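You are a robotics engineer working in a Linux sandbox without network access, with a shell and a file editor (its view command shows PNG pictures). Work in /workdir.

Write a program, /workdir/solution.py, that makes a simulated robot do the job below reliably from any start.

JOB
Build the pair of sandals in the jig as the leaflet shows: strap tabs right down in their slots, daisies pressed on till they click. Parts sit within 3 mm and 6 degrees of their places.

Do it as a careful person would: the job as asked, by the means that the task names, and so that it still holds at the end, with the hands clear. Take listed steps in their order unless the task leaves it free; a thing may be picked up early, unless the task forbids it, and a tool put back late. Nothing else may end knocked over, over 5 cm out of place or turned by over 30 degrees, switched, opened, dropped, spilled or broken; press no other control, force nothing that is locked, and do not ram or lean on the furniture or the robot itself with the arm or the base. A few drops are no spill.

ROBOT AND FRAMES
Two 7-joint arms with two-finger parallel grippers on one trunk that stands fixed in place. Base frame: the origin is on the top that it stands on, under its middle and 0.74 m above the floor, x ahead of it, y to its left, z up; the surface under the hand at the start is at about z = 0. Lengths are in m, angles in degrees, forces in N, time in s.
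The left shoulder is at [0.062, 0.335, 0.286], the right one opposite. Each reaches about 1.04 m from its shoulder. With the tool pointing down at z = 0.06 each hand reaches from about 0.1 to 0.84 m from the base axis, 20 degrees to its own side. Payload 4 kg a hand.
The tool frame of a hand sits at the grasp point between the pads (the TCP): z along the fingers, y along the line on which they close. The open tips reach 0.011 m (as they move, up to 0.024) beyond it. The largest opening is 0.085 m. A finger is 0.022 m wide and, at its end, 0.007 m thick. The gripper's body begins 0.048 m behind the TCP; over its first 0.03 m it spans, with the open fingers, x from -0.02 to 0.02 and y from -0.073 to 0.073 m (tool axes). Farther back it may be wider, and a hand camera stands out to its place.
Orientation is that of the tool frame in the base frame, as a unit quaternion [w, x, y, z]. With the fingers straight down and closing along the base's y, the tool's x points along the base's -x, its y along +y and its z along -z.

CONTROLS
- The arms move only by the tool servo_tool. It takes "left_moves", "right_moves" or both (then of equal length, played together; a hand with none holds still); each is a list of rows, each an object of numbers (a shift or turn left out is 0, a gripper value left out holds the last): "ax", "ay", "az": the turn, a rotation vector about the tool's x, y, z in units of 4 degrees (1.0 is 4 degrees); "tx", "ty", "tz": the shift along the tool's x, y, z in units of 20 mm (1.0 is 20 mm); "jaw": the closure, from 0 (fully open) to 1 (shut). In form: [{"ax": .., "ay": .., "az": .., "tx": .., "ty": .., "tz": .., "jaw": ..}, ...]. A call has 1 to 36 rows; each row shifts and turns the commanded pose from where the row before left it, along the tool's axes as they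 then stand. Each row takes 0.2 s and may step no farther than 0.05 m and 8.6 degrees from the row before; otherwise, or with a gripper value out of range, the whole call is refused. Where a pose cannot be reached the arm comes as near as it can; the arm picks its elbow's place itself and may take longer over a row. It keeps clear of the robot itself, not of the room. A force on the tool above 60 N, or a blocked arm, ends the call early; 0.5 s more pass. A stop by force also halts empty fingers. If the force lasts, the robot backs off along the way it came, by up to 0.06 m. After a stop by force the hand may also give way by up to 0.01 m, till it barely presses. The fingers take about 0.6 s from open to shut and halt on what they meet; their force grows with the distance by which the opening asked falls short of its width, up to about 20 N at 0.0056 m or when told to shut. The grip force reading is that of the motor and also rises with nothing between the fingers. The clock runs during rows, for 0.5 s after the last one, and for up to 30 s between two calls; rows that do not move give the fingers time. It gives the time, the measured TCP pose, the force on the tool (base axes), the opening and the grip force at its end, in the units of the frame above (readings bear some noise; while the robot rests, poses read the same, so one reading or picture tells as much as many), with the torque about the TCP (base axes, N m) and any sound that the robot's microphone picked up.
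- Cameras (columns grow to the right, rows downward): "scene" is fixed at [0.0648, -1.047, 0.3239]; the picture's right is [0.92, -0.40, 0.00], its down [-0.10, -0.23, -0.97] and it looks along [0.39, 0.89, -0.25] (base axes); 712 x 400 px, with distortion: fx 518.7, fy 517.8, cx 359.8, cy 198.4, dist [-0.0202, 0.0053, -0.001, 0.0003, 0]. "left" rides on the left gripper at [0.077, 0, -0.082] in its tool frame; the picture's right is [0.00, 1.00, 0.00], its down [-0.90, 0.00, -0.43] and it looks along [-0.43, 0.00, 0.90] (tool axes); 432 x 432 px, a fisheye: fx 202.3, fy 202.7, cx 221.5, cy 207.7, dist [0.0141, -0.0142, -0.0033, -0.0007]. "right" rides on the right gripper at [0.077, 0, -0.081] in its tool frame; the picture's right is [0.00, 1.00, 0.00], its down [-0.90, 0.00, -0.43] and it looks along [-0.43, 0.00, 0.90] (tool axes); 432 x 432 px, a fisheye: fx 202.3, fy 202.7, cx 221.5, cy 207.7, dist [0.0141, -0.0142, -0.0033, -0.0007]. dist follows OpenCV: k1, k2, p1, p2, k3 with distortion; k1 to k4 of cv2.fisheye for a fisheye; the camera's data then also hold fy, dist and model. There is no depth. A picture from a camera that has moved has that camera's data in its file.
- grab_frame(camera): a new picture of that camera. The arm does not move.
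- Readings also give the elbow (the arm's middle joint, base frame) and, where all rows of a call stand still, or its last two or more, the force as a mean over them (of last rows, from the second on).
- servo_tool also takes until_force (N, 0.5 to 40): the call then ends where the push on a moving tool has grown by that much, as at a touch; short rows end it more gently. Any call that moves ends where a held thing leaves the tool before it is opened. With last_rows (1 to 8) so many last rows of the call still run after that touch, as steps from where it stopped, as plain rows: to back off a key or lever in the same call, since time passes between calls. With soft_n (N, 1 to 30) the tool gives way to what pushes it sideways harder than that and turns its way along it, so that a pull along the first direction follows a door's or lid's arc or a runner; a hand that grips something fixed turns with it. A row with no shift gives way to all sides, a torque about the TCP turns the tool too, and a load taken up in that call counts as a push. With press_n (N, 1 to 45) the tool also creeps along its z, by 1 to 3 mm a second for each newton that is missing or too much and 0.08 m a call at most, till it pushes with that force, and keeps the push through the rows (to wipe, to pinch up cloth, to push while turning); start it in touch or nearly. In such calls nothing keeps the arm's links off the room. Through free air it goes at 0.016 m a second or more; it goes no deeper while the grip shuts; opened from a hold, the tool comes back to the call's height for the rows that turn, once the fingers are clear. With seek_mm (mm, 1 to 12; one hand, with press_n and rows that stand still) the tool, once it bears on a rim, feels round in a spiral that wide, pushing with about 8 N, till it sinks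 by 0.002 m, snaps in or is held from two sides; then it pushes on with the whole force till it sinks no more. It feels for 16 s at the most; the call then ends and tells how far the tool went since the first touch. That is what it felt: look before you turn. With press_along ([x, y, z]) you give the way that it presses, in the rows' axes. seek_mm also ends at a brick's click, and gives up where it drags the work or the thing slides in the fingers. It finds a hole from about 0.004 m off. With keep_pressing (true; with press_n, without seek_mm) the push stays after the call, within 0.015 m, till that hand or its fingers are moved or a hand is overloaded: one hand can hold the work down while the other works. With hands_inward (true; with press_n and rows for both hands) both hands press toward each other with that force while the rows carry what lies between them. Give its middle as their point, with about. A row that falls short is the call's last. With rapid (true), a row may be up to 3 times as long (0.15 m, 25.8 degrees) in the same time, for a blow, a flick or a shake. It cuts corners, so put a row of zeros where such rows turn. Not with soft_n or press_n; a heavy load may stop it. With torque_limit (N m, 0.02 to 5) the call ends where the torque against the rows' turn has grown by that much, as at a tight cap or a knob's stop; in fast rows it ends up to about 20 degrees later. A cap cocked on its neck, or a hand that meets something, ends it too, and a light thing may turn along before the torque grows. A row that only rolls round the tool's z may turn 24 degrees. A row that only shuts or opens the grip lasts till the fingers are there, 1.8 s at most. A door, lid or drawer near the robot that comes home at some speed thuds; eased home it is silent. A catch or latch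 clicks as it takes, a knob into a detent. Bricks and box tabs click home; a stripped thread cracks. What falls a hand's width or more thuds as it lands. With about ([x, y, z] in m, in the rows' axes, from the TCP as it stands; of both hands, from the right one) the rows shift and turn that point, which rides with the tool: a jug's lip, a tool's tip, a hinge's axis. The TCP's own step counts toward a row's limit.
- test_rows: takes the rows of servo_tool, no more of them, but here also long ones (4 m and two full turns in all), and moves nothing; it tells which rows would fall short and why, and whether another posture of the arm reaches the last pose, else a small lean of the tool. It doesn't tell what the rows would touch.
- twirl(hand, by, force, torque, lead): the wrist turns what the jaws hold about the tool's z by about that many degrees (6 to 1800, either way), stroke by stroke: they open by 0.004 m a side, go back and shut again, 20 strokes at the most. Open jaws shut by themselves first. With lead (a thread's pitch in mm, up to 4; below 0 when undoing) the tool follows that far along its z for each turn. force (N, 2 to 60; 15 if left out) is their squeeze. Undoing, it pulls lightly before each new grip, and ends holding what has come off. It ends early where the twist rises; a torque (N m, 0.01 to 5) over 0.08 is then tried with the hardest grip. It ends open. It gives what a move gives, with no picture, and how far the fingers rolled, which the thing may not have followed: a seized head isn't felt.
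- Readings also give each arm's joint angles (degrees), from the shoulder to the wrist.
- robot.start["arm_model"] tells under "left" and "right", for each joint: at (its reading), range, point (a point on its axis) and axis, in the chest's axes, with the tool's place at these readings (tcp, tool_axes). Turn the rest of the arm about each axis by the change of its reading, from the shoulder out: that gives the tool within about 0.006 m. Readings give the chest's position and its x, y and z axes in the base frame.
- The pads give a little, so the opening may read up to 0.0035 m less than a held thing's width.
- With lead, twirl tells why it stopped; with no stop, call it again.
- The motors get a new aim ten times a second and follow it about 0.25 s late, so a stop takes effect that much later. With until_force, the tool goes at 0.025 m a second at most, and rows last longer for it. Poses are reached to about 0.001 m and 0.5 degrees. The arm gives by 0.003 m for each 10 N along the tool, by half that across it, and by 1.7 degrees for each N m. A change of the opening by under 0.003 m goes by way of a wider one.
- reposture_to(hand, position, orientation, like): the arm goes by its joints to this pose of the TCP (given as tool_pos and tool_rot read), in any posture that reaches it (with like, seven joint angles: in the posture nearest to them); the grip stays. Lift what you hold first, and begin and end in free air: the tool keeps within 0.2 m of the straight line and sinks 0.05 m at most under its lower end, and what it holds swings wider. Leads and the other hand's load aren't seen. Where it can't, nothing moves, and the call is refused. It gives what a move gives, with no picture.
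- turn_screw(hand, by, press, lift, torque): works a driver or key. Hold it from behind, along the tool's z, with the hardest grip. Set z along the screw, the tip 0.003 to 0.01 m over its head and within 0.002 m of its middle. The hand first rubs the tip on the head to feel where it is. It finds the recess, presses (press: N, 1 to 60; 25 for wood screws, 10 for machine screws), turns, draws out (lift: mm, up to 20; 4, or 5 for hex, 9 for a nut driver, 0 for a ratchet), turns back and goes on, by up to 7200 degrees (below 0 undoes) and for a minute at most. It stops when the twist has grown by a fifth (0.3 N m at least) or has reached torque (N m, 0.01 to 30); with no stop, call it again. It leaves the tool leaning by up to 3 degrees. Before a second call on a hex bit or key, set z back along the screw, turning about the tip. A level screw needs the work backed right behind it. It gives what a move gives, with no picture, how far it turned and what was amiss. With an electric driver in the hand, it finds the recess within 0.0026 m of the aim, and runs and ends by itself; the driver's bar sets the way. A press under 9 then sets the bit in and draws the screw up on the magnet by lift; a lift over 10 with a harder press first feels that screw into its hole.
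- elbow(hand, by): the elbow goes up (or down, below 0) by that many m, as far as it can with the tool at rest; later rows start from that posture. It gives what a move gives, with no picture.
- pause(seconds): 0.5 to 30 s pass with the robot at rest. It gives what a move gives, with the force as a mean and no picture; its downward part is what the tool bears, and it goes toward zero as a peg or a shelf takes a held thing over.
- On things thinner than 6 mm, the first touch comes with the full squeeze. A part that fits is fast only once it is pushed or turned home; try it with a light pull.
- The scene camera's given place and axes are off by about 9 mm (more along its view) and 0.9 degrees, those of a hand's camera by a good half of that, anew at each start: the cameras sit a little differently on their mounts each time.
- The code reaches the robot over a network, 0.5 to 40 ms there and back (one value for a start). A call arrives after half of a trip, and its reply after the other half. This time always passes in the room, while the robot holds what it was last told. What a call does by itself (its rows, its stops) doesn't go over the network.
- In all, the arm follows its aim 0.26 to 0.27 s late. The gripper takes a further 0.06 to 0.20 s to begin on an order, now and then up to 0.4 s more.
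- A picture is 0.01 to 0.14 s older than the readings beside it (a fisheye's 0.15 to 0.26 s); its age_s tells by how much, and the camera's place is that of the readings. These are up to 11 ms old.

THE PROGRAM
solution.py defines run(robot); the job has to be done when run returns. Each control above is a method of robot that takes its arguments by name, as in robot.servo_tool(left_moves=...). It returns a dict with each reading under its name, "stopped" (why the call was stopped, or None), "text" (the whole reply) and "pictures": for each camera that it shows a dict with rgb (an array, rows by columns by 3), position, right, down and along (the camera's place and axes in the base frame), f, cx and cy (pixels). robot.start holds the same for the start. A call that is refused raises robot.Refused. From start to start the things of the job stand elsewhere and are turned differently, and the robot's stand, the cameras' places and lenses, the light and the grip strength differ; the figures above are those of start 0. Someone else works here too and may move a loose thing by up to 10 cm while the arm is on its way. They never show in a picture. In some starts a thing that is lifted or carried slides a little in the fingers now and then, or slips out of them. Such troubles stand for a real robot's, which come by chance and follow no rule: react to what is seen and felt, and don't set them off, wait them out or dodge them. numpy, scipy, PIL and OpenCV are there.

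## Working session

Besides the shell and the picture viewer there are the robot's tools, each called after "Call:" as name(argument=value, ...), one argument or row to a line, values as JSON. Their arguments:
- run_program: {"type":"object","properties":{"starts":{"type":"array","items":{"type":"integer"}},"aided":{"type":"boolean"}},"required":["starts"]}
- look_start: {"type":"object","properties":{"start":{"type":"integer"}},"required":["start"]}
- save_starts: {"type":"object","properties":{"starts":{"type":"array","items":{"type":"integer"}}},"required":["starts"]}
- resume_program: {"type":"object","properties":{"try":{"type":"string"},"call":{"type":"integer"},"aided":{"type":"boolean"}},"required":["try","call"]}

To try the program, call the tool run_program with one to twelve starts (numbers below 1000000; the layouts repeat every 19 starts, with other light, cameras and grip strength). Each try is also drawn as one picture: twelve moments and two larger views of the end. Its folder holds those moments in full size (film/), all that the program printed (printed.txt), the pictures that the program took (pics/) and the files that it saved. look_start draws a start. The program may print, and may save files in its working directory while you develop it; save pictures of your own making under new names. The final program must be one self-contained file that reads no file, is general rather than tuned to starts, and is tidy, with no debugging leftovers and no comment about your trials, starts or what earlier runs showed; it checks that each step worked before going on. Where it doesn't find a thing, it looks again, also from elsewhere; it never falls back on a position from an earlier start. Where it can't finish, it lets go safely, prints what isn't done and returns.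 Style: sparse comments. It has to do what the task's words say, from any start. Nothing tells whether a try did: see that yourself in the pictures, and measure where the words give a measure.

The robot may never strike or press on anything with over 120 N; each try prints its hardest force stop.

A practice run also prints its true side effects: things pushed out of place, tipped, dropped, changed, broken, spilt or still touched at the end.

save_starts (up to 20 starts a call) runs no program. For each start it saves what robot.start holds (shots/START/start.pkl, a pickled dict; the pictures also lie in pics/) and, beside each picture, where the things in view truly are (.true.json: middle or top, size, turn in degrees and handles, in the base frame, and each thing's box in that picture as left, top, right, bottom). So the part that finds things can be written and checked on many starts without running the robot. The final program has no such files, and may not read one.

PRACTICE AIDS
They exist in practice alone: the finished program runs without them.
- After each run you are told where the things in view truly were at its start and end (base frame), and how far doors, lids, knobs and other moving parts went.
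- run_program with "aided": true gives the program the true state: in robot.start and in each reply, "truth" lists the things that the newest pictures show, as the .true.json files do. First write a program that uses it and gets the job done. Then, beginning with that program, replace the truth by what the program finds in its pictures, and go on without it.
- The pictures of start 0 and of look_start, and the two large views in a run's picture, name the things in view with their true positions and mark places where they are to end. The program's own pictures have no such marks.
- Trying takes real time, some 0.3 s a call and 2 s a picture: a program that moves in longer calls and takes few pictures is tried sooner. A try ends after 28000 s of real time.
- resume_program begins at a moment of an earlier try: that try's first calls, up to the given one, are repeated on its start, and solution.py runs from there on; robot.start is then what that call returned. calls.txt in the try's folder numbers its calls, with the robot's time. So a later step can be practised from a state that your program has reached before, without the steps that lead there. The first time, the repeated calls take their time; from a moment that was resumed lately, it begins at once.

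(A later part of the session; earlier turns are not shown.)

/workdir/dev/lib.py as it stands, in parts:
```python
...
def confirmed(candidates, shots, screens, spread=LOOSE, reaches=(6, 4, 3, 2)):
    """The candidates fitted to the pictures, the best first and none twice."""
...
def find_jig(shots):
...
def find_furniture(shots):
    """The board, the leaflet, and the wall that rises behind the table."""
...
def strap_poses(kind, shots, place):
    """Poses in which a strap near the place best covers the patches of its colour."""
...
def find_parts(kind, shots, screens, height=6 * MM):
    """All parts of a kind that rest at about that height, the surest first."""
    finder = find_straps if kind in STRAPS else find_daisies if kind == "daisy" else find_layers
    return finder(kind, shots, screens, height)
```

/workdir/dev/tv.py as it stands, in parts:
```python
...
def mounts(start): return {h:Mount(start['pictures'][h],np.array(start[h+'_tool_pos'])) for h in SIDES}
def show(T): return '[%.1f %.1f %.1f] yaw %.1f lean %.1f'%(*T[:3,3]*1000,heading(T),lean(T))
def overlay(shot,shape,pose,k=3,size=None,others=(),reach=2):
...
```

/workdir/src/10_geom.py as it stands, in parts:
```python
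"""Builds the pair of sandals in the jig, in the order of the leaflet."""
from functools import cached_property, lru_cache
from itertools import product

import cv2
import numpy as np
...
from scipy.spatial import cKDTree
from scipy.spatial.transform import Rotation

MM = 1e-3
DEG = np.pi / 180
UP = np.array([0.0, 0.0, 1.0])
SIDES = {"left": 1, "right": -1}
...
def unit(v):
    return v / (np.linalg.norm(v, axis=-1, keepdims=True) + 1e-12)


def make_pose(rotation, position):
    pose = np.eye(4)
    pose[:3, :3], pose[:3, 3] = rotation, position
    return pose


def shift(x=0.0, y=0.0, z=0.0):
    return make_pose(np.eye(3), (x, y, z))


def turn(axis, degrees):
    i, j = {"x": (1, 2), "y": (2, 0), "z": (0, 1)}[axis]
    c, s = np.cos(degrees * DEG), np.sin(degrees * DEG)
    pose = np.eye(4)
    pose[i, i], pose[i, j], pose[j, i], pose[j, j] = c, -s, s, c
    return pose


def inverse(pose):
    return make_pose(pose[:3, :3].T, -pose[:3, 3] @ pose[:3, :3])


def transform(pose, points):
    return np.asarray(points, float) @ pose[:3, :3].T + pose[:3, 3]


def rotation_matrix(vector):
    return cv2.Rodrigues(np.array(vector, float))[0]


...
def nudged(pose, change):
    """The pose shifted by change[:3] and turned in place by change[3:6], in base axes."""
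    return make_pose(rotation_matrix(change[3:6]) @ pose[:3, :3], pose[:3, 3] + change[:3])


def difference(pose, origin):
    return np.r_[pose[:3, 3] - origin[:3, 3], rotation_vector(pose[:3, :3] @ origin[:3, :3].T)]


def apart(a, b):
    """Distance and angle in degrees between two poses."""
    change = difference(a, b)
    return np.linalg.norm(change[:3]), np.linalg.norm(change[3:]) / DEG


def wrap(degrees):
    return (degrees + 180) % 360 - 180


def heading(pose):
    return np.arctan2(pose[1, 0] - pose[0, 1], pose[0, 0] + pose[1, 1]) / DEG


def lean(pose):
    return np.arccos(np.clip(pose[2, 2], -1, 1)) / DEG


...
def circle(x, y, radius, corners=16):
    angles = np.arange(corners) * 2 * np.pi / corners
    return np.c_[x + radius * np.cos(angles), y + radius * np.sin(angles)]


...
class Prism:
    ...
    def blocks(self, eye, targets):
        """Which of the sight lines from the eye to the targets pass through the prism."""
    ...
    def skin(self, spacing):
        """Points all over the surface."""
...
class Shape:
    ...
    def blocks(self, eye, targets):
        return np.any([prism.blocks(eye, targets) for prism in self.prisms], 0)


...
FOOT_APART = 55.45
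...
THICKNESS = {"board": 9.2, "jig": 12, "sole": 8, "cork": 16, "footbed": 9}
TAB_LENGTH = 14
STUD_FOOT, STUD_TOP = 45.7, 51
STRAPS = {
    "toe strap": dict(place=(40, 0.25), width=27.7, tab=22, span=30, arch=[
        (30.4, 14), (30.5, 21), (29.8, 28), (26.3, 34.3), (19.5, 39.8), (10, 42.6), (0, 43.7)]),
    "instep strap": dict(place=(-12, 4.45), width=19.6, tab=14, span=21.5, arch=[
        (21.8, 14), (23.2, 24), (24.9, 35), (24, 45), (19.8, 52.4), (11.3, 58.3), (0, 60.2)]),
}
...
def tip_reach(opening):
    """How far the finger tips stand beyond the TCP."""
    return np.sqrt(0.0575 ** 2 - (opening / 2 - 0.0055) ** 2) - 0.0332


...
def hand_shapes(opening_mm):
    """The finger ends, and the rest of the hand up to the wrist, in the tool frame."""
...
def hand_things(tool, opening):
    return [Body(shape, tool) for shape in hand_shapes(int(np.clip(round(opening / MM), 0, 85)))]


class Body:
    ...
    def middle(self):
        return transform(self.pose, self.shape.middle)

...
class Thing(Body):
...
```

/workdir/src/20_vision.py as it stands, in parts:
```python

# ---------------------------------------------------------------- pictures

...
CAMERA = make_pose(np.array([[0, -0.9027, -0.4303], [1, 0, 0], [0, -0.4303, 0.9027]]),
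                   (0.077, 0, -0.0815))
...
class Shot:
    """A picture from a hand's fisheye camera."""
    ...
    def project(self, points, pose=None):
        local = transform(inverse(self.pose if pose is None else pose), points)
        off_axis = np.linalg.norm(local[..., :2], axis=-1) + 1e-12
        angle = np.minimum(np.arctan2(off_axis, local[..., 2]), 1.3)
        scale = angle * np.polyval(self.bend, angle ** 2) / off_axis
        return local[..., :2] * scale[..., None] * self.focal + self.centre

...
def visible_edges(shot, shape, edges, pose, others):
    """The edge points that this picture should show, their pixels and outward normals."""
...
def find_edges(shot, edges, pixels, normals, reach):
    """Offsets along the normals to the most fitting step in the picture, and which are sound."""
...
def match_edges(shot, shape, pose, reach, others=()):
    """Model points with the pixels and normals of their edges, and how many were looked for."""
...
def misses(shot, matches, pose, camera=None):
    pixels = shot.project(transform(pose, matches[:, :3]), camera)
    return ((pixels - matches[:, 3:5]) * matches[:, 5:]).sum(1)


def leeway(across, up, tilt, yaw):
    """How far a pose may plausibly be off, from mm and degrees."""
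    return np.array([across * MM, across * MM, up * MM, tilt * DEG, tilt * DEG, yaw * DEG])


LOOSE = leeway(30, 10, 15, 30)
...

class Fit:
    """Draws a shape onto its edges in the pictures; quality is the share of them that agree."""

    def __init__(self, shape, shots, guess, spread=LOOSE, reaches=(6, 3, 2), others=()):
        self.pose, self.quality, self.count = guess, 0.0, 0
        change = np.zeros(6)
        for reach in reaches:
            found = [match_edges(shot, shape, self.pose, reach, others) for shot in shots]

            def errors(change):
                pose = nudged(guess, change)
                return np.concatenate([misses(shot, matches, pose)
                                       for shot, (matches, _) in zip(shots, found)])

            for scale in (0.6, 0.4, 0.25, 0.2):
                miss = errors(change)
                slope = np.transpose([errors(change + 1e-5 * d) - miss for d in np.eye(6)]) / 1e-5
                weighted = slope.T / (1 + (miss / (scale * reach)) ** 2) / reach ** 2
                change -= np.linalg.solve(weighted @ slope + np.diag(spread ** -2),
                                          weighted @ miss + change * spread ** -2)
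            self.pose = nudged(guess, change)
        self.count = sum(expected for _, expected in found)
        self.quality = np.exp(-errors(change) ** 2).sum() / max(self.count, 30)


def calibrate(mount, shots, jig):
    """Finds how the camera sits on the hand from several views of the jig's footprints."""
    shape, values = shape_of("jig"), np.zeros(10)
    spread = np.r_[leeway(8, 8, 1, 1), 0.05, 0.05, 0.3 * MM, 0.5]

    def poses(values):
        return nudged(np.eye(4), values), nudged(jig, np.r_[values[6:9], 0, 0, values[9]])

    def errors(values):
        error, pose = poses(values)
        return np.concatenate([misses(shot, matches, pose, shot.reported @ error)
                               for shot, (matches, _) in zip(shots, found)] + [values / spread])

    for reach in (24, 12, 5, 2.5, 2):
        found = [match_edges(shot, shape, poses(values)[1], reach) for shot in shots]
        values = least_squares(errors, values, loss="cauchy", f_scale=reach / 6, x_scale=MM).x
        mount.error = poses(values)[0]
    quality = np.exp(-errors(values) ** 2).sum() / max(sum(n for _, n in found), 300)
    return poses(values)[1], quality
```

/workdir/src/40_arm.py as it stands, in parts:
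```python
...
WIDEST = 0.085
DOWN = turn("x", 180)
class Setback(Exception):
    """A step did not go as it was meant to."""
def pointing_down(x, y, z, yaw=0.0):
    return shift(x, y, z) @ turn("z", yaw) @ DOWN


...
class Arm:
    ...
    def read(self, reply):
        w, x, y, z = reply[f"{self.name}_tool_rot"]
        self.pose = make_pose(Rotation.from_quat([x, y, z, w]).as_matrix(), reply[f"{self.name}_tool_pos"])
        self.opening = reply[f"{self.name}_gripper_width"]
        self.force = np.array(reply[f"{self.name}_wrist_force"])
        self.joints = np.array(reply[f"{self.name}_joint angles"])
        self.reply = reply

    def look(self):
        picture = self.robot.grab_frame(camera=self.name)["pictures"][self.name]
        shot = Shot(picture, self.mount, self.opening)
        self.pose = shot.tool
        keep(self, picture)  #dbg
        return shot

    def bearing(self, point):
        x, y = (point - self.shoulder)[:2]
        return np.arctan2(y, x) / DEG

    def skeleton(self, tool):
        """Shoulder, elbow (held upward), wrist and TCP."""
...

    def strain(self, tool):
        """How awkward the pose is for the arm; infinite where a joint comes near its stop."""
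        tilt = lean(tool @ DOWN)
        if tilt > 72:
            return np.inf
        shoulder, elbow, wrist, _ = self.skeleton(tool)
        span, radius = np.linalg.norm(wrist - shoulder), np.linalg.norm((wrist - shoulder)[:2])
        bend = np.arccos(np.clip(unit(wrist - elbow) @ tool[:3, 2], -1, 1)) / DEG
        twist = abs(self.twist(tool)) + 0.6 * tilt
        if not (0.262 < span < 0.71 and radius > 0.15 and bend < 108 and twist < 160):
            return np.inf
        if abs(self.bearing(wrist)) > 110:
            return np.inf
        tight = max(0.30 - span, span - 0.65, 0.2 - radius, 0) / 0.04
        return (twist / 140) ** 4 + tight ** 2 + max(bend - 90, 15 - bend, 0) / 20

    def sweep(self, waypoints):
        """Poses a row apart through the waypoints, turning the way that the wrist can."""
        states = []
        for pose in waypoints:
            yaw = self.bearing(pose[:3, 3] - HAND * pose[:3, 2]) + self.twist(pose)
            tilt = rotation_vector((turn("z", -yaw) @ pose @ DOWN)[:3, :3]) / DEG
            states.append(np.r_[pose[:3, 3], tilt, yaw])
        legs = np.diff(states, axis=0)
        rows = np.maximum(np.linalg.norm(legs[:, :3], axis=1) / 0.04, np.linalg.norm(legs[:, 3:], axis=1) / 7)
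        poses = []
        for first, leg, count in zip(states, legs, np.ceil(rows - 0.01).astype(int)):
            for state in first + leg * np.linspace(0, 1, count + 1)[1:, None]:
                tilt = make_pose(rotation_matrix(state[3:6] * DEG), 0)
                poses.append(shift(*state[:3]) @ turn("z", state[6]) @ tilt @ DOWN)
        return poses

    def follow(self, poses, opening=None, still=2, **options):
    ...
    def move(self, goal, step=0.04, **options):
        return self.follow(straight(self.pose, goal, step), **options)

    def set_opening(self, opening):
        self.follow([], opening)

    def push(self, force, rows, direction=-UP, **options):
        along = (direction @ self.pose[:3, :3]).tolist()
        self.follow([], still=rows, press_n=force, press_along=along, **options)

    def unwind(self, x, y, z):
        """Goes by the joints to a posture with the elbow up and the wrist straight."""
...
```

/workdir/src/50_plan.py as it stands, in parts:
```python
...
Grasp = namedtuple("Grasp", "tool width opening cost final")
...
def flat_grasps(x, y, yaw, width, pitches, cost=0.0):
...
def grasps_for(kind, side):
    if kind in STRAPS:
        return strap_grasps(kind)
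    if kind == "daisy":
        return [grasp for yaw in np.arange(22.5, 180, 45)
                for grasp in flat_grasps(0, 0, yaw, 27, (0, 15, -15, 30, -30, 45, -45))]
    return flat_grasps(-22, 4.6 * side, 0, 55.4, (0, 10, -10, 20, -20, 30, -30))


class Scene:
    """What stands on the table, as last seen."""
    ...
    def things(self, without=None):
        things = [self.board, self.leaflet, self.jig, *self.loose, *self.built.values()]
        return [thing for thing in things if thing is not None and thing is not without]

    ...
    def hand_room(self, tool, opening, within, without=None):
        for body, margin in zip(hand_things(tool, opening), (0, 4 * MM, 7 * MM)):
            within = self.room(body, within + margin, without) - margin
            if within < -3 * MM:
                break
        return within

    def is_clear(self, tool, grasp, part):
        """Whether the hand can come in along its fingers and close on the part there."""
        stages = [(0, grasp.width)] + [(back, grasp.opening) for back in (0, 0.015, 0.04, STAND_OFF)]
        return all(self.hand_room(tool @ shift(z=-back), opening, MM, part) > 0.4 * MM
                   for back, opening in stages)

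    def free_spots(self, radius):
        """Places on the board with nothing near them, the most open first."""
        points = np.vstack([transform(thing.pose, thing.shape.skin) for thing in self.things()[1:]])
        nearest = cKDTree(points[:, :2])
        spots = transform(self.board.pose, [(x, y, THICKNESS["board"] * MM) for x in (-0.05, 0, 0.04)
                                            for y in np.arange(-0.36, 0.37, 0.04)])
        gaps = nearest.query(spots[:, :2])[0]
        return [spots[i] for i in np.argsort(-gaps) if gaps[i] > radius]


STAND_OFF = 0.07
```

```bash
cd /workdir && python3 - <<'E'
s=open('src/20_vision.py').read()
i=s.index("class Fit:"); j=s.index("def calibrate")
s=s[:i]+'''class Fit:
    """Draws a shape onto its edges in the pictures; quality is the share of them that agree.

    The spread is in base axes about the shape's middle, or in the given frame.
    """

    def __init__(self, shape, shots, guess, spread=LOOSE, reaches=(6, 3, 2), others=(), frame=None):
        frame = shift(*transform(guess, shape.middle)) if frame is None else frame
        local = inverse(frame) @ guess
        self.pose, change = guess, np.zeros(6)

        def posed(change):
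            return frame @ make_pose(rotation_matrix(change[3:]), change[:3]) @ local

        def errors(change):
            pose = posed(change)
            return np.concatenate([misses(shot, matches, pose) for shot, (matches, _) in zip(shots, found)])

        for reach in reaches:
            found = [match_edges(shot, shape, self.pose, reach, others) for shot in shots]
            for scale in (0.6, 0.4, 0.25, 0.2):
                miss = errors(change)
                slope = np.transpose([errors(change + 1e-5 * d) - miss for d in np.eye(6)]) / 1e-5
                weighted = slope.T / (1 + (miss / (scale * reach)) ** 2) / reach
                change -= np.linalg.solve(weighted @ slope + np.diag(spread ** -2),
                                          weighted @ miss + change * spread ** -2)
            self.pose = posed(change)
        self.count = sum(expected for _, expected in found)
        self.quality = np.exp(-errors(change) ** 2).sum() / max(self.count, 30)


'''+s[j:]
open('src/20_vision.py','w').write(s)
s=open('src/10_geom.py').read()
s=s.replace("span=30, arch","span=30, widest=21, arch").replace("span=21.5, arch","span=21.5, widest=38, arch")
open('src/10_geom.py','w').write(s)
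s=open('src/40_arm.py').read()
i=s.index("    def strain"); j=s.index("    def sweep")
s=s[:i]+'''    def strain(self, tool, slack=0):
        """How awkward the pose is for the arm; infinite where a joint comes near its stop."""
        tilt = lean(tool @ DOWN)
        if tilt > 70 + 5 * slack:
            return np.inf
        shoulder, elbow, wrist, _ = self.skeleton(tool)
        span, radius = np.linalg.norm(wrist - shoulder), np.linalg.norm((wrist - shoulder)[:2])
        bend = angle_between(wrist - elbow, tool[:3, 2])
        twist = abs(self.twist(tool)) + 0.6 * tilt
        excess = ((0.264 - span) / 0.01, (span - 0.705) / 0.015, (0.15 - radius) / 0.02,
                  (bend - 106) / 6, (twist - 155) / 10, (abs(self.bearing(wrist)) - 110) / 10)
        if max(excess) > slack:
            return np.inf
        tight = max(0.30 - span, span - 0.65, 0.2 - radius, 0) / 0.04
        return (twist / 140) ** 4 + tight ** 2 + max(bend - 90, 15 - bend, 0) / 20

'''+s[j:]
open('src/40_arm.py','w').write(s)
s=open('src/10_geom.py').read()
s=s.replace('''def wrap(degrees):''','''def angle_between(a, b):
    return np.arccos(np.clip(unit(a) @ unit(b), -1, 1)) / DEG


def wrap(degrees):''')
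open('src/10_geom.py','w').write(s)
E
cat > src/60_work.py <<'E'


# ---------------------------------------------------------------- handling

IN_HAND = np.array([3 * MM, 0.4 * MM, 1.5 * MM, 1.5 * DEG, 6 * DEG, 1.5 * DEG])


def placed(pose, **coordinates):
    pose = pose.copy()
    for axis, value in coordinates.items():
        pose["xyz".index(axis), 3] = value
    return pose


class Worker(Arm):
    """An arm that keeps clear of the scene while it looks at, takes and puts down things."""

    def __init__(self, robot, name, scene):
        super().__init__(robot, name)
        self.scene, self.partner = scene, None
        place = np.array([0.35, 0.5 * self.side, 0.28])
        self.rest = pointing_down(*place, self.bearing(place))

    def room(self, tool, opening, within):
        within = self.scene.hand_room(tool, opening, within, self.held)
        if self.held:
            within = self.scene.room(Body(self.held.shape, tool @ inverse(self.grip)), within, self.held)
        own, other = (np.linspace(joints[:-1], joints[1:], 8).reshape(-1, 3)
                      for joints in (self.skeleton(tool), self.partner.skeleton(self.partner.pose)))
        return min(within, cdist(own, other).min() - 0.16)

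    def routes(self, goal):
        yield [self.pose, goal]
        for rise in (0, 0.025, 0.05, 0.09, 0.15, 0.24):
            top = max(self.pose[2, 3], goal[2, 3]) + rise
            a, b = placed(self.pose, z=top), placed(goal, z=top)
            plain = [pointing_down(*pose[:3, 3], self.bearing(pose[:3, 3])) for pose in (a, b)]
            for vias in ([], [placed(a, x=0.38), placed(b, x=0.38)], plain[:1], plain[1:],
                         [make_pose(b[:3, :3], a[:3, 3])], [make_pose(a[:3, :3], b[:3, 3])],
                         [placed(pose, x=0.38) for pose in plain]):
                yield [self.pose, a, *vias, b, goal]

    def way_to(self, goal, opening):
        ends = (self.pose, goal)
        rooms = [self.room(end, opening, 0.013) - 1.5 * MM for end in ends]

        def passable(tool):
            needed = min(room + 0.1 * apart(tool, end)[0] for room, end in zip(rooms, ends))
            needed = min(needed, 0.0115)
            return np.isfinite(self.strain(tool, slack=1)) and self.room(tool, opening, 0.012) > needed

        for way in sorted((self.sweep(route) for route in self.routes(goal)), key=len):
            halves = (nudged(a, difference(b, a) / 2) for a, b in zip([self.pose] + way, way))
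            if all(map(passable, way[::3] + way[1::3] + way[2::3])) and all(map(passable, halves)):
                return way
        raise Setback(f"the {self.name} hand has no clear way")

    def travel(self, goal, opening=None):
        way = self.way_to(goal, max(self.opening, opening or 0))
        arrived = self.follow(way, opening, still=3)
        self.check_hold()
        distance, angle = apart(self.pose, goal)
        if not arrived or distance > 0.015 or angle > 5:
            raise Setback(f"the {self.name} hand did not get where it was sent")

    def park(self):
        if apart(self.pose, self.rest)[0] > 0.02:
            self.travel(self.rest)

    def view(self, thing, earlier=(), distance=0.2):
        """A picture of the thing, from another direction than the earlier ones."""
        target, options = thing.middle, []
        for twist, pitch, aside, farther in product(
                range(-120, 121, 30), (25, 0, -15), (0, -0.4, 0.4), (0, 0.04, 0.1)):
            attitude = (turn("z", self.bearing(target) + twist) @ DOWN @ turn("y", pitch))[:3, :3]
            ahead = unit(np.array([aside, 0, 1])) * (distance + farther)
            tool = make_pose(attitude, target - attitude @ transform(CAMERA, ahead))
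            eye = (tool @ CAMERA)[:3, 3]
            way, angle = apart(tool, self.pose)
            sameness = sum(max(0, 42 - angle_between(eye - target, shot.eye - target)) for shot in earlier)
            cost = max(way / 0.4, angle / 70) + self.strain(tool) + farther / 0.03
            options.append((cost + sameness / 5 + abs(angle_between(eye - target, UP) - 26) / 12, tool, eye))
        points = transform(thing.pose, thing.shape.skin[::10])
        for cost, tool, eye in sorted(options, key=itemgetter(0)):
            if np.isinf(cost):
                break
            if tool[2, 3] < 0.1 or self.room(tool, WIDEST, 0.02) < 0.018:
                continue
            if not any(screen.blocks(eye, points).mean() > 0.3 for screen in self.scene.screens(thing)):
                self.travel(tool, WIDEST)
                return self.look()
        raise Setback(f"the {self.name} hand has no view of the {thing.kind}")

    def views(self, thing, count, distance):
        shots = []
        for _ in range(count):
            shots.append(self.view(thing, shots, distance))
        return shots

    def resting_places(self, part):
        """Poses in which the part may be put down, with what each costs."""
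        attitudes = [(0, np.eye(4))]
        if part.kind in STRAPS:
            attitudes += [(8, turn("y", 90)), (8, turn("y", -90))]
        spots = self.scene.free_spots(part)
        spots = sorted(spots, key=lambda spot: self.side * spot[1] < self.side * self.scene.jig.pose[1, 3])
        for (cost, attitude), spot, yaw in product(attitudes, spots[:12:3], range(0, 360, 20)):
            pose = turn("z", yaw) @ attitude @ shift(*-part.shape.middle)
            yield cost, shift(*spot) @ shift(z=-transform(pose, part.shape.skin)[:, 2].min()) @ pose

    def grasp_pose(self, part, grasp):
        """Where the tool takes the part, kept off what it rests on; None if that is blocked."""
        tool = part.pose @ grasp.tool
        lacking = MM - self.scene.room(hand_things(tool, grasp.width)[0], MM, part)
        tool = shift(z=lacking) @ tool
        return tool if lacking < 3 * MM and self.scene.is_clear(tool, grasp, part) else None

    def effort(self, tool):
        return max(self.strain(tool), self.strain(tool @ shift(z=-STAND_OFF), slack=0.5))

    def choose_grasp(self, part, goals):
        """A grasp and the index of the goal it can reach, or None if the part must be turned first."""
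        picks = [(grasp.cost + self.effort(part.pose @ grasp.tool), grasp)
                 for grasp in grasps_for(part.kind, part.side)]
        picks = [pick for pick in picks if np.isfinite(pick[0])]
        takes = lru_cache(None)(lambda i: self.grasp_pose(part, picks[i][1]) is not None)
        direct = ((0, goal, index) for index, goal in enumerate(goals))
        for targets in (direct, ((*place, None) for place in self.resting_places(part))):
            moves = [(extra + cost + self.effort(goal @ grasp.tool), i, goal, index)
                     for extra, goal, index in targets for i, (cost, grasp) in enumerate(picks)
                     if grasp.final or index is None]
            for cost, i, goal, index in sorted(moves, key=itemgetter(0)):
                grasp = picks[i][1]
                if np.isfinite(cost) and takes(i) and self.scene.is_clear(goal @ grasp.tool, grasp, part):
                    log("grasp cost %.1f tilt %.0f->%.0f open %.0f" % (cost, lean(part.pose @ grasp.tool @ DOWN), lean(goal @ grasp.tool @ DOWN), grasp.opening * 1e3), index)  #dbg
                    return grasp, index
        raise Setback(f"the {self.name} hand cannot get at the {part.kind}")

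    def take(self, part, grasp):
        self.travel(part.pose @ grasp.tool @ shift(z=-STAND_OFF), grasp.opening)
        fit = Fit(part.shape, [self.look()], part.pose, leeway(3, 0.3, 0.7, 3), others=self.scene.screens(part))
        note("hover", part, fit)  #dbg
        if fit.quality < 0.65 * part.quality or apart(fit.pose, part.pose)[0] > 5 * MM:
            raise Setback(f"the {part.kind} is no longer where it was")
        part.pose = fit.pose
        tool = self.grasp_pose(part, grasp)
        if tool is None or not self.move(tool, until_force=5):
            raise Setback(f"the fingers cannot get round the {part.kind}")
        x, _, z = (inverse(part.pose @ grasp.tool) @ self.pose)[:3, 3]
        self.set_opening(0)
        log("width", self.opening, grasp.width, "off %.1f %.1f" % (x * 1e3, z * 1e3))  #dbg
        if not -5 * MM < self.opening - grasp.width < 3 * MM:
            self.set_opening(grasp.opening)
            raise Setback(f"the fingers did not close on the {part.kind}")
        self.held, self.grip = part, grasp.tool @ shift(x, 0, z)
        self.move(shift(z=0.025) @ self.pose, 0.01)
        self.check_hold()

    def check_hold(self):
        part = self.held
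        if part:
            part.pose = self.pose @ inverse(self.grip)
            if self.opening < 0.018:
                self.held = None
                part.pose = placed(part.pose, z=0.01)
                raise Setback(f"the {part.kind} slipped out of the fingers")

    def see_grip(self):
        """Measures how the held part sits between the fingers."""
        part, shot = self.held, self.look()
        fit = Fit(part.shape, [shot], shot.tool @ inverse(self.grip), IN_HAND, (8, 5, 3, 2),
                  frame=shot.tool @ shift(z=0.014))
        log("grip", np.round(difference(inverse(shot.tool) @ fit.pose, inverse(self.grip)) * [1e3, 1e3, 1e3, 57, 57, 57], 1), "q %.2f" % fit.quality); draw(shot, part.shape, fit.pose)  #dbg
        part.pose, self.grip = fit.pose, inverse(fit.pose) @ shot.tool
        return shot

    def release(self, play=0.012):
        self.held.pose, self.held = self.pose @ inverse(self.grip), None
        self.set_opening(self.opening + play)
        self.move(self.pose @ shift(z=-STAND_OFF), 0.02)

    def put_down(self):
        part = self.held
        self.see_grip()
        grasp = Grasp(self.grip, self.opening, self.opening + 0.012, 0, False)
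        moves = [(cost + self.effort(pose @ self.grip) + apart(pose @ self.grip, self.pose)[1] / 200, pose)
                 for cost, pose in self.resting_places(part)]
        for cost, pose in sorted(moves, key=itemgetter(0)):
            if np.isfinite(cost) and self.scene.is_clear(shift(z=2 * MM) @ pose @ self.grip, grasp, part):
                break
        else:
            raise Setback(f"there is nowhere to put the {part.kind} down")
        self.travel(shift(z=0.02) @ pose @ self.grip)
        self.see_grip()
        self.move(shift(z=6 * MM) @ pose @ self.grip, 0.01)
        self.move(shift(z=-3 * MM) @ pose @ self.grip, 2 * MM, until_force=2.5)
        self.release()
E
cat > src/70_task.py <<'E'


# ---------------------------------------------------------------- the job

# What each part sits on, and how far it sinks from its first touch (mm).
STEPS = {"sole": ("jig", 8), "cork": ("sole", 20), "footbed": ("cork", 4),
         "toe strap": ("footbed", 14), "instep strap": ("footbed", 14), "daisy": ("toe strap", 5)}
SURE = 0.5


def seats(kind, side):
    """The equally good poses of a part in the frame of what it sits on."""
    base = STEPS[kind][0]
    if kind == "daisy":
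        return [shift(z=STUD_FOOT * MM) @ turn("z", yaw + 22.5) for yaw in range(0, 360, 45)]
    if kind in STRAPS:
        x, y = STRAPS[kind]["place"]
        seat = shift(x * MM, y * side * MM, (THICKNESS[base] - TAB_LENGTH) * MM)
        return [seat, seat @ turn("z", 180)]
    return [shift(0, side * FOOT_APART * MM * (base == "jig"), THICKNESS[base] * MM)]


class Job:
    def __init__(self, robot):
        self.robot, self.scene = robot, Scene()
        self.arms = {side: Worker(robot, name, self.scene) for name, side in SIDES.items()}
        for side, arm in self.arms.items():
            arm.partner = self.arms[-side]

    def prepare(self):
        scene, arms = self.scene, self.arms.values()
        shots = [Shot(self.robot.start["pictures"][arm.name], arm.mount, arm.opening) for arm in arms]
        for arm in arms:
            arm.move(placed(arm.pose, x=0.4, z=0.36))
            arm.unwind(0.38, 0.33 * arm.side, 0.3)
            shots.append(arm.look())
        scene.jig = find_jig(shots)
        log("jig", show(scene.jig.pose), scene.jig.quality)  #dbg
        for arm in arms:
            arm.partner.park()
            shots += self.calibrate(arm) + self.overview(arm)
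        scene.board, scene.leaflet, wall = find_furniture(shots)
        scene.fixtures.append(wall)
        for kind in STEPS:
            found = find_parts(kind, shots, [scene.leaflet])
            scene.loose += [part for part in found[:2] if part.quality > 0.3]
            log(kind, [(part.side, show(part.pose), round(part.quality, 2)) for part in found[:3]])  #dbg

    def calibrate(self, arm):
        jig, shots = self.scene.jig, []
        for out, height, twist, pitch in ((0.04, 0.19, -75, 0), (0.11, 0.2, 0, -20),
                                          (0.04, 0.19, 85, 0), (0.08, 0.38, 40, 0)):
            yaw = turn("z", arm.bearing(jig.middle) + twist * arm.side)
            eye = shift(*jig.pose[:2, 3]) @ yaw @ shift(out, 0, height)
            tool = eye @ DOWN @ turn("y", pitch) @ shift(*-CAMERA[:3, 3])
            arm.follow(arm.sweep([arm.pose, tool]), still=3)
            shots.append(arm.look())
        jig.pose, jig.quality = calibrate(arm.mount, shots, jig.pose)
        log("calibrated", show(jig.pose), jig.quality)  #dbg
        return shots

    def overview(self, arm):
        shots = []
        for x, y in ((0.48, 0.38), (0.28, 0.36)):
            arm.travel(pointing_down(x, self.scene.jig.pose[1, 3] + y * arm.side, 0.3))
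            shots.append(arm.look())
        return shots

    def locate(self, arm, part):
        screens = self.scene.screens(part)
        shots = arm.views(part, 2, 0.21 if part.side else 0.17)
        poses = [part.pose] + (strap_poses(part.kind, shots, part.middle) if part.kind in STRAPS else [])
        best = confirmed([Thing(part.kind, pose, part.side) for pose in poses], shots, screens)[0]
        note("locate", part, best, shots)  #dbg
        if best.quality < SURE:
            raise Setback("not found")
        part.pose, part.quality = best.pose, best.quality

    def fetch(self, arm, part, goals):
        for _ in range(4):
            self.locate(arm, part)
            grasp, index = arm.choose_grasp(part, goals)
            arm.take(part, grasp)
            if index is not None:
                return index
            arm.put_down()
        raise Setback("cannot be turned")

    def mount(self, kind, side):
        scene = self.scene
        base = scene.built.get((STEPS[kind][0], side), scene.jig)
        parts = [part for part in scene.loose if part.kind == kind and part.side in (0, side)]
        part = max(parts, key=lambda part: side * part.middle[1])
        arm = self.arms[1 if part.middle[1] > (scene.jig.middle[1] - 0.2 * side) else -1]
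        arm.partner.park()
        index = self.fetch(arm, part, [base.pose @ seat for seat in seats(kind, side)])
        seat, depth = seats(kind, side)[index], STEPS[kind][1] * MM
        tool = shift(z=depth + 0.022) @ base.pose @ seat @ arm.grip
        aside = 0.085 * side * scene.jig.pose[:3, 1] if part.side else -0.03 * tool[:3, 0]
        arm.travel(shift(*aside) @ tool)
        shot = arm.see_grip()
        fit = Fit(base.shape, [shot], base.pose, leeway(10, 0.1, 0.1, 10), others=scene.screens(base) + [part])
        note("base", base, fit, [shot])  #dbg
        base.pose = fit.pose
        goal = base.pose @ seat
        arm.travel(shift(z=depth + 4 * MM) @ goal @ arm.grip)
        arm.see_grip()
        arm.move(shift(z=depth + 2 * MM) @ goal @ arm.grip)
        def off(): return np.round(difference(arm.pose @ inverse(arm.grip), goal) * [1e3, 1e3, 1e3, 57, 57, 57], 1)  #dbg
        log("above", off())  #dbg
        arm.move(shift(z=-4 * MM) @ goal @ arm.grip, 3 * MM, until_force=5)
        log("down", off(), arm.force)  #dbg
        arm.push(20, 10)
        log("pressed", off(), arm.force)  #dbg
        arm.release()
        scene.loose.remove(part)
        scene.built[kind, side] = part
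        part.pose = goal
        shots = [arm.look()]
        shots.append(arm.view(part, shots, 0.21 if part.side else 0.17))
        fit = Fit(part.shape, shots, goal, others=scene.screens(part))
        note("seated", part, fit, shots)  #dbg


def run(robot):
    job = Job(robot)
    job.prepare()
    for kind in STEPS:
        for side in (1, -1):
            log("=====", kind, side)  #dbg
            job.mount(kind, side)
    for arm in job.arms.values():
        arm.park()
E
cat > src/90_dbg.py <<'E'


import pickle, time, re
DBG = dict(n=0, calls=0, clock=0.0, log=None, shot=None)
def log(*a):
    if DBG["log"] is None: DBG["log"] = open("log.txt", "w", buffering=1)
    print("%4d %5.0f" % (DBG["calls"], DBG["clock"]), *a, file=DBG["log"])
def show(T): return '[%.1f %.1f %.1f] yaw %.1f lean %.1f' % (*T[:3, 3] * 1000, heading(T), lean(T))
def keep(arm, picture):
    DBG["calls"] += 1
    p = dict(picture); p.update(hand=arm.name, width=arm.opening, error=arm.mount.error, stated=arm.mount.stated,
        held=arm.held and (arm.held.kind, arm.held.side, arm.grip))
    pickle.dump(p, open("p%03d.pkl" % DBG["calls"], "wb"))
    DBG["shot"] = Shot(picture, arm.mount, arm.opening)
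def trace(arm, goal, rows, options):
    DBG["calls"] += 1; r = arm.reply; DBG["clock"] = r["clock"]
    extra = [l for l in r["text"].split("\n") if not re.match(r"\s*(left_|right_|chest|clock)", l)]
    log("   .", arm.name, rows, options or "", "err %.1f %.1f" % (apart(arm.pose, goal)[0] * 1e3, apart(arm.pose, goal)[1]),
        np.round(arm.pose[:3, 3] * 1e3, 1), "F", arm.force, "J", arm.joints.round().astype(int), "w %.1f" % (arm.opening * 1e3), "STOP " + str(r["stopped"]) if r["stopped"] else "", " ".join(extra))
def draw(shot, shape, pose, others=()):
    k = min(4.0, 150 / np.ptp(shot.project(transform(pose, shape.skin)), axis=0).max() * 1.9)
    im = cv2.resize(shot.rgb[..., ::-1].astype(np.uint8), None, fx=k, fy=k, interpolation=cv2.INTER_CUBIC)
    for e in shape.edges:
        P, px, n = visible_edges(shot, shape, e, pose, others)
        if not len(P): continue
        off, ok = find_edges(shot, e, px, n, 2)
        for p, o, g in zip(px, off, ok):
            cv2.circle(im, tuple(int(round(v * 8)) for v in (p + 0.5) * k - 0.5), 5, (0, 255, 0) if g and abs(o) < 0.7 else (0, 255, 255) if g else (255, 0, 0), -1, cv2.LINE_AA, 3)
    px = shot.project(transform(pose, shape.skin)); c = (px.min(0) + px.max(0)) / 2 * k
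    im = cv2.getRectSubPix(im, (360, 360), tuple(float(round(v)) for v in c)); DBG["n"] += 1
    cv2.putText(im, str(DBG["calls"]), (4, 16), 0, 0.5, (0, 255, 255))
    cv2.imwrite("d%03d_%03d.jpg" % (DBG["calls"], DBG["n"]), im)
def note(what, part, fit, shots=None):
    log(what, part.kind, show(fit.pose), "d", np.round(difference(fit.pose, part.pose) * [1e3, 1e3, 1e3, 57, 57, 57], 1), "q %.2f" % fit.quality)
    for s in shots or [DBG["shot"]]: draw(s, part.shape, fit.pose)
np.set_printoptions(suppress=True, linewidth=200)
E
python3 - <<'E'
s=open('/workdir/src/10_geom.py').read()
s=s.replace("from functools","from collections import namedtuple\nfrom functools",1).replace("from itertools import product\n","from itertools import product\nfrom operator import itemgetter\n").replace("from scipy.spatial.transform","from scipy.spatial.distance import cdist\nfrom scipy.spatial.transform")
open('/workdir/src/10_geom.py','w').write(s)
s=open('/workdir/src/50_plan.py').read()
s=s.replace("def free_spots(self, radius):","def free_spots(self, part):").replace("for thing in self.things()[1:]])","for thing in self.things(part)[1:]])").replace("if gaps[i] > radius]","if gaps[i] > part.shape.radius]")
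open('/workdir/src/50_plan.py','w').write(s)
E
cat > build.sh <<'E'
#!/bin/bash
cd /workdir; cat src/*.py > dev/lib.py
if [ "$1" = final ]; then cat src/[1-8]*.py | grep -v '#dbg$' > solution.py; else cat src/*.py "$@" > solution.py; fi
python3 -m py_compile solution.py
E
./build.sh; python3 - <<'E'
import sys;sys.path.insert(0,'dev')
from tv import *
t=time.time(); print([len(s.skin) for s in hand_shapes(50)],time.time()-t)
for k in STRAPS:
    for g in grasps_for(k,0)[::4]: print(k,np.round(transform(g.tool,[0,0,tip_reach(g.width)])*1e3,1),g.tool[:3,2],g.width)
E
```

```text
[364, 687, 684] 0.0031223297119140625
toe strap [ 2.6  0.  30.7] [ 0.26 -0.    0.97] 0.0632633431797068
toe strap [ 2.8  0.  29.7] [ 0.5  -0.    0.87] 0.0632633431797068
toe strap [ 4.6  0.  28.1] [ 0.71 -0.    0.71] 0.0632633431797068
toe strap [ 6.9  0.  26. ] [ 0.87 -0.    0.5 ] 0.0632633431797068
toe strap [ 9.5  0.  23.6] [ 0.97 -0.    0.26] 0.0632633431797068
toe strap [10.  0. 21.] [ 1. -0. -0.] 0.0632633431797068
toe strap [ 9.5  0.  18.4] [ 0.97 -0.   -0.26] 0.0632633431797068
toe strap [ 6.8  0.  16. ] [ 0.87 -0.   -0.5 ] 0.0632633431797068
toe strap [ 4.6  0.  13.9] [ 0.71 -0.   -0.71] 0.0632633431797068
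toe strap [ 2.8  0.  12.3] [ 0.5  -0.   -0.87] 0.0632633431797068
toe strap [ 2.6  0.  18.3] [ 0.26 -0.   -0.97] 0.0632633431797068
toe strap [ 0.   0.  15.5] [ 0. -0. -1.] 0.0632633431797068
toe strap [-2.6  0.  18.3] [-0.26 -0.   -0.97] 0.0632633431797068
toe strap [-2.8  0.  12.3] [-0.5  -0.   -0.87] 0.0632633431797068
toe strap [-4.6  0.  13.9] [-0.71 -0.   -0.71] 0.0632633431797068
toe strap [-6.8  0.  16. ] [-0.87 -0.   -0.5 ] 0.0632633431797068
toe strap [-9.5  0.  18.4] [-0.97 -0.   -0.26] 0.0632633431797068
toe strap [-10.   0.  21.] [-1. -0. -0.] 0.0632633431797068
toe strap [-9.5  0.  23.6] [-0.97 -0.    0.26] 0.0632633431797068
toe strap [-6.9  0.  26. ] [-0.87 -0.    0.5 ] 0.0632633431797068
toe strap [-4.6  0.  28.1] [-0.71 -0.    0.71] 0.0632633431797068
toe strap [-2.8  0.  29.7] [-0.5  -0.    0.87] 0.0632633431797068
toe strap [-2.6  0.  30.7] [-0.26 -0.    0.97] 0.0632633431797068
toe strap [-0.  0. 31.] [-0. -0.  1.] 0.0632633431797068
instep strap [ 2.6  0.  47.7] [ 0.26 -0.    0.97] 0.05221342614461812
instep strap [-1.2  0.  46.7] [ 0.5  -0.    0.87] 0.05221342614461812
instep strap [ 0.5  0.  45.1] [ 0.71 -0.    0.71] 0.05221342614461812
instep strap [ 2.8  0.  43. ] [ 0.87 -0.    0.5 ] 0.05221342614461812
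instep strap [ 5.5  0.  40.6] [ 0.97 -0.    0.26] 0.05221342614461812
instep strap [ 8.3  0.  38. ] [ 1. -0. -0.] 0.05221342614461812
instep strap [ 5.5  0.  35.4] [ 0.97 -0.   -0.26] 0.05221342614461812
instep strap [ 2.8  0.  33. ] [ 0.87 -0.   -0.5 ] 0.05221342614461812
instep strap [ 0.5  0.  30.9] [ 0.71 -0.   -0.71] 0.05221342614461812
instep strap [-1.2  0.  29.3] [ 0.5  -0.   -0.87] 0.05221342614461812
instep strap [ 2.6  0.  28.3] [ 0.26 -0.   -0.97] 0.05221342614461812
instep strap [ 0.  0. 28.] [ 0. -0. -1.] 0.05221342614461812
instep strap [-2.6  0.  28.3] [-0.26 -0.   -0.97] 0.05221342614461812
instep strap [ 1.2  0.  29.3] [-0.5  -0.   -0.87] 0.05221342614461812
instep strap [-0.5  0.  30.9] [-0.71 -0.   -0.71] 0.05221342614461812
instep strap [-2.8  0.  33. ] [-0.87 -0.   -0.5 ] 0.05221342614461812
instep strap [-5.5  0.  35.4] [-0.97 -0.   -0.26] 0.05221342614461812
instep strap [-8.3  0.  38. ] [-1. -0. -0.] 0.05221342614461812
instep strap [-5.5  0.  40.6] [-0.97 -0.    0.26] 0.05221342614461812
instep strap [-2.8  0.  43. ] [-0.87 -0.    0.5 ] 0.05221342614461812
instep strap [-0.5  0.  45.1] [-0.71 -0.    0.71] 0.05221342614461812
instep strap [ 1.2  0.  46.7] [-0.5  -0.    0.87] 0.05221342614461812
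instep strap [-2.6  0.  47.7] [-0.26 -0.    0.97] 0.05221342614461812
instep strap [-0.  0. 48.] [-0. -0.  1.] 0.05221342614461812
```

Call:
run_program(
  starts=[7],
)

```text
start 7: the program crashed; ended at 119 s after 44 calls; force stops 0; side effects: none; picture: runs/008_start7/film.png
truly, at the start (base frame, m): sandal jig middle [0.336, -0.11, 0.019], turned -90.0 degrees; left rubber sole middle [0.344, 0.179, 0.023], turned -90.0 degrees; left cork platform middle [0.312, 0.059, 0.017], turned -91.0 degrees; left footbed middle [0.343, 0.342, 0.013], turned -67.0 degrees; toe strap middle [0.479, 0.285, 0.035], turned -95.0 degrees; instep strap middle [0.557, 0.147, 0.031], turned 107.0 degrees; right rubber sole middle [0.344, -0.294, 0.023], turned -90.0 degrees; right cork platform middle [0.267, -0.553, 0.017], turned 65.0 degrees; right footbed middle [0.246, -0.399, 0.014], turned -96.0 degrees; toe strap middle [0.557, -0.374, 0.026], turned -96.0 degrees; instep strap middle [0.47, -0.51, 0.04], turned 101.0 degrees; daisy middle [0.484, 0.003, 0.014], turned -155.0 degrees; daisy middle [0.434, -0.409, 0.014], turned -18.0 degrees; sandal leaflet middle [0.644, -0.11, 0.133], turned -90.0 degrees; sandal board middle [0.374, -0.11, 0.013], turned -90.0 degrees
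truly, at the end (base frame, m): sandal jig middle [0.336, -0.11, 0.019], turned -90.0 degrees; left rubber sole middle [0.344, 0.179, 0.023], turned -90.0 degrees; left cork platform middle [0.312, 0.059, 0.017], turned -91.0 degrees; left footbed middle [0.343, 0.342, 0.013], turned -67.0 degrees; toe strap middle [0.479, 0.285, 0.035], turned -95.0 degrees; instep strap middle [0.557, 0.147, 0.031], turned 107.0 degrees; right rubber sole middle [0.344, -0.294, 0.023], turned -90.0 degrees; right cork platform middle [0.267, -0.553, 0.017], turned 65.0 degrees; right footbed middle [0.246, -0.399, 0.014], turned -96.0 degrees; toe strap middle [0.557, -0.374, 0.026], turned -96.0 degrees; instep strap middle [0.47, -0.51, 0.04], turned 101.0 degrees; daisy middle [0.484, 0.003, 0.014], turned -155.0 degrees; daisy middle [0.434, -0.409, 0.014], turned -18.0 degrees; sandal board middle [0.374, -0.11, 0.013], turned -90.0 degrees; sandal leaflet middle [0.644, -0.11, 0.133], turned -90.0 degrees
Traceback (most recent call last):
  File "solution.py", line 1446, in run
    job.mount(kind, side)
    ~~~~~~~~~^^^^^^^^^^^^
  File "solution.py", line 1411, in mount
    index = self.fetch(arm, part, [base.pose @ seat for seat in seats(kind, side)])
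  File "solution.py", line 1398, in fetch
    arm.take(part, grasp)
    ~~~~~~~~^^^^^^^^^^^^^
  File "solution.py", line 1272, in take
    raise Setback(f"the fingers did not close on the {part.kind}")
<run_path>.Setback: the fingers did not close on the sole
```

```bash
cd /workdir && cut -c1-230 runs/008_start7/log.txt; tail -3 runs/008_start7/calls.txt
```

```text
   1     2    . left 7  err 1.7 0.0 [401.5  37.3 360.7] F [ 0.4 -0.8 -0.7] J [ 23  21 -26  73   9  88 132] w 85.2  left joints allow a turn about the tool's z of: [50.0, -330.0]
   2    10    . left 2  err 0.1 0.1 [380.1 330.1 299.5] F [ 0.6 -0.2 -0.1] J [  4   3   5 105   0  72   1] w 85.2  left joints allow a turn about the tool's z of: [170.0, -170.0]
   4    11    . right 3  err 1.6 0.0 [ 399.8 -403.5  359.1] F [-0.4  0.3  0.5] J [  57   14   88   94  -14   86 -148] w 85.5  right joints allow a turn about the tool's z of: [70.0, -340.0]
   5    21    . right 2  err 0.1 0.0 [ 379.9 -329.8  299.8] F [-0.5  0.9 -0.1] J [  4   3   4 105   0  72   1] w 85.5  right joints allow a turn about the tool's z of: [170.0, -170.0]
   6    21 jig [339.3 -112.5 9.2] yaw 0.3 lean 0.0 0.909382845385454
   7    27    . right 8  err 0.8 0.2 [ 349.6 -499.6  280.5] F [ 0.2 -0.2 -0.5] J [-13   6  19 106  -2  69   3] w 85.5  right joints allow a turn about the tool's z of: [180.0, -170.0]
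   8    32    . left 22  err 2.9 0.1 [367.2 -84.9 107.5] F [ 0.4  0.4 -0.4] J [ 35  44 -31  87  26  56  59] w 85.2  left joints allow a turn about the tool's z of: [140.0, -300.0]
  10    35    . left 15  err 0.6 0.6 [ 344.6 -120.4  150.1] F [-0.3 -0.2  0.3] J [ 54  54 -11  53   8  93  -4] w 85.2  left joints allow a turn about the tool's z of: [200.0, -190.0]
  12    39    . left 16  err 1.5 0.4 [ 307.5 -130.1  108.4] F [-0.3  1.  -1.1] J [ 67  40  10  87  -8  53 -82] w 85.2  left joints allow a turn about the tool's z of: [310.0, -130.0]
  14    42    . left 10  err 3.5 0.1 [ 344.9 -111.4  299. ] F [ 0.  -0.3  0.3] J [ 57  31   0  67   0  83 -39] w 85.2  left joints allow a turn about the tool's z of: [250.0, -150.0]
  15    42 calibrated [338.5 -110.5 9.0] yaw 0.4 lean 0.0 0.943298600234023
  16    45    . left 14  err 3.0 0.3 [478.7 267.3 301.5] F [-0.5  0.2  0. ] J [17 16 12 88 -4 76 -5] w 85.2  left joints allow a turn about the tool's z of: [190.0, -220.0]
  18    48    . left 8  err 3.1 0.5 [281.  251.5 297.9] F [-0.4  0.9  1.3] J [ 24  -9   4 116   1  73 -21] w 85.2  left joints allow a turn about the tool's z of: [290.0, -160.0]
  20    50    . left 10  err 2.1 0.3 [351.6 499.8 281.3] F [-1.1 -0.2 -0.6] J [ -1   6  33 106  -4  69   5] w 85.2  left joints allow a turn about the tool's z of: [170.0, -250.0]
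  21    56    . right 24  err 1.7 0.3 [ 351.9 -145.3  108.8] F [ 1.4 -0.3  0.1] J [ 16  25 -22 121  15  37  66] w 85.5  right joints allow a turn about the tool's z of: [330.0, -170.0]
  23    59    . right 15  err 2.1 0.3 [ 346.4 -104.9  147.7] F [-0.3  0.3  0.1] J [37 33 -2 97  1 70  0] w 85.5  right joints allow a turn about the tool's z of: [240.0, -240.0]
  25    63    . right 16  err 1.0 0.3 [312.5 -84.5 108.5] F [ 0.7 -0.7  0.1] J [ 60  24  21 121 -14  37 -76] w 85.5  right joints allow a turn about the tool's z of: [160.0, -340.0]
  27    65    . right 10  err 2.0 0.3 [ 339.6 -111.2  298.3] F [-0.1 -0.2 -0.1] J [ 52   7  16 101  -2  72 -37] w 85.5  right joints allow a turn about the tool's z of: [140.0, -210.0]
  28    65 calibrated [339.6 -109.9 9.6] yaw -0.0 lean 0.0 0.9548914779043215
  29    69    . right 14  err 3.3 0.2 [ 480.9 -490.8  296.9] F [0.1 0.2 0.5] J [  4  22  37  84 -13  78  34] w 85.5  right joints allow a turn about the tool's z of: [250.0, -150.0]
  31    71    . right 9  err 3.0 0.5 [ 279.7 -467.7  301.9] F [-0.1  0.7 -0.3] J [  8  -8  35 114   5  73  26] w 85.5  right joints allow a turn about the tool's z of: [200.0, -230.0]
  32    71 sole [(-1, '[345.0 -294.7 9.4] yaw -0.2 lean 0.4', np.float64(0.95)), (1, '[344.7 178.8 9.1] yaw 0.3 lean 1.1', np.float64(0.94))]
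  32    71 cork [(1, '[310.2 60.5 7.4] yaw -0.9 lean 0.3', np.float64(0.79)), (-1, '[267.0 -552.4 8.8] yaw 154.9 lean 1.1', np.float64(0.69)), (-1, '[331.1 63.3 7.9] yaw -7.4 lean 2.2', np.float64(0.23))]
  32    71 footbed [(1, '[342.1 340.9 8.1] yaw 23.2 lean 8.6', np.float64(0.88)), (-1, '[246.6 -399.4 8.9] yaw -5.8 lean 0.4', np.float64(0.88)), (-1, '[320.2 340.5 -4.8] yaw 15.4 lean 6.0', np.float64(0.27))]
  32    71 toe strap [(0, '[477.1 285.7 8.4] yaw 174.9 lean 2.2', np.float64(0.8)), (0, '[556.8 -383.7 7.4] yaw 174.7 lean 45.8', np.float64(0.53)), (0, '[555.2 -353.4 55.1] yaw 24.9 lean 109.9', np.float64(0.36))]
  32    71 instep strap [(0, '[470.8 -510.6 7.3] yaw 10.3 lean 0.8', np.float64(0.84)), (0, '[557.3 147.0 -1.5] yaw 14.4 lean 0.5', np.float64(0.67)), (0, '[479.5 314.4 42.9] yaw -8.7 lean 99.9', np.float64(0.31))]
  32    71 daisy [(0, '[435.1 -409.4 9.1] yaw 26.5 lean 2.4', np.float64(0.87)), (0, '[484.9 3.3 8.7] yaw 24.3 lean 2.4', np.float64(0.77)), (0, '[285.7 -211.1 13.9] yaw 19.6 lean 4.5', np.float64(0.17))]
  32    71 ===== sole 1
  33   103    . right 8  err 0.5 0.5 [ 349.6 -500.3  279.9] F [ 0.  -0.6 -0.9] J [  4   6  39 107  -4  68   6] w 85.5  right joints allow a turn about the tool's z of: [250.0, -170.0]
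  34   106    . left 12  err 3.4 0.3 [358.3 182.6 132.5] F [ 0.6 -0.3  0.3] J [ 36  18  12 122  -6  40 -21] w 85.2  left joints allow a turn about the tool's z of: [290.0, -230.0]
  36   109    . left 12  err 2.9 0.1 [284.8 130.2 117.2] F [0.7 0.5 0.7] J [ 37  18  -5 128   3  34  13] w 85.2  left joints allow a turn about the tool's z of: [250.0, -280.0]
  37   109 locate sole [343.3 178.8 9.1] yaw 0.6 lean 0.9 d [-1.4 -0.1 -0.   0.1 -0.1  0.3] q 0.94
  37   109 grasp cost 0.1 tilt 1->0 open 73 0
  38   112    . left 12  err 1.3 0.3 [322.7 183.6 100.2] F [-0.3 -0.5  0.2] J [ 36  20  10 130  -8  30 -21] w 73.1  left joints allow a turn about the tool's z of: [280.0, -240.0]
  39   112 hover sole [343.7 178.8 9.0] yaw 0.5 lean 0.8 d [ 0.3  0.  -0.1  0.  -0.3 -0.2] q 0.96
  40   116    . left 4 {'until_force': 5} err 1.0 0.2 [322.5 183.8  31.1] F [ 0.  -0.7  1. ] J [ 31  31   4 134 -12  14 -16] w 73.1  left joints allow a turn about the tool's z of: [280.0, -220.0]
  41   118    . left 2  err 0.6 0.1 [322.6 183.3  31.4] F [-0.7  0.1 -0.1] J [ 31  31   4 134 -12  14 -16] w 58.5  left joints allow a turn about the tool's z of: [280.0, -220.0]
  41   118 width 0.0585 0.0554 off 0.9 -1.0
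  42   119    . left 2  err 0.0 0.0 [322.6 183.3  31.4] F [0.2 0.  0.3] J [ 31  31   4 134 -12  14 -16] w 73.4  left joints allow a turn about the tool's z of: [280.0, -220.0]
42 115.8 s servo_tool
43 117.6 s servo_tool
44 118.8 s servo_tool
```

```bash
cd /workdir && python3 - <<'E'
def sub(f,a,b):
    s=open(f).read(); assert a in s,a; open(f,'w').write(s.replace(a,b))
sub('src/50_plan.py','flat_grasps(-22, 4.6 * side, 0, 55.4,','flat_grasps(-27, 4.1 * side, 2 * side, 57,')
sub('src/60_work.py','''        if tool is None or not self.move(tool, until_force=5):''','''        if tool is None or not all(self.move(tool @ shift(z=-back), until_force=5) for back in (0.01, 0)):''')
sub('src/60_work.py','< 3 * MM:\n            self.set','< 4 * MM:\n            self.set')
sub('src/90_dbg.py','(left_|right_|chest|clock)','(left_|right_|chest|clock|left joints allow|right joints allow)')
sub('src/70_task.py','round(part.quality, 2)','"%.2f" % part.quality')
E
cat > dev/ed.py <<'E'
import glob
def sub(n,a,b):
    f=glob.glob(f'/workdir/src/{n}*.py')[0]; s=open(f).read(); assert s.count(a)==1,(s.count(a),a); open(f,'w').write(s.replace(a,b))
def between(n,a,b,new):
    f=glob.glob(f'/workdir/src/{n}*.py')[0]; s=open(f).read(); i=s.index(a); j=s.index(b,i+1) if b else len(s); open(f,'w').write(s[:i]+new+s[j:])
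E
./build.sh
```

```text
(no output)
```

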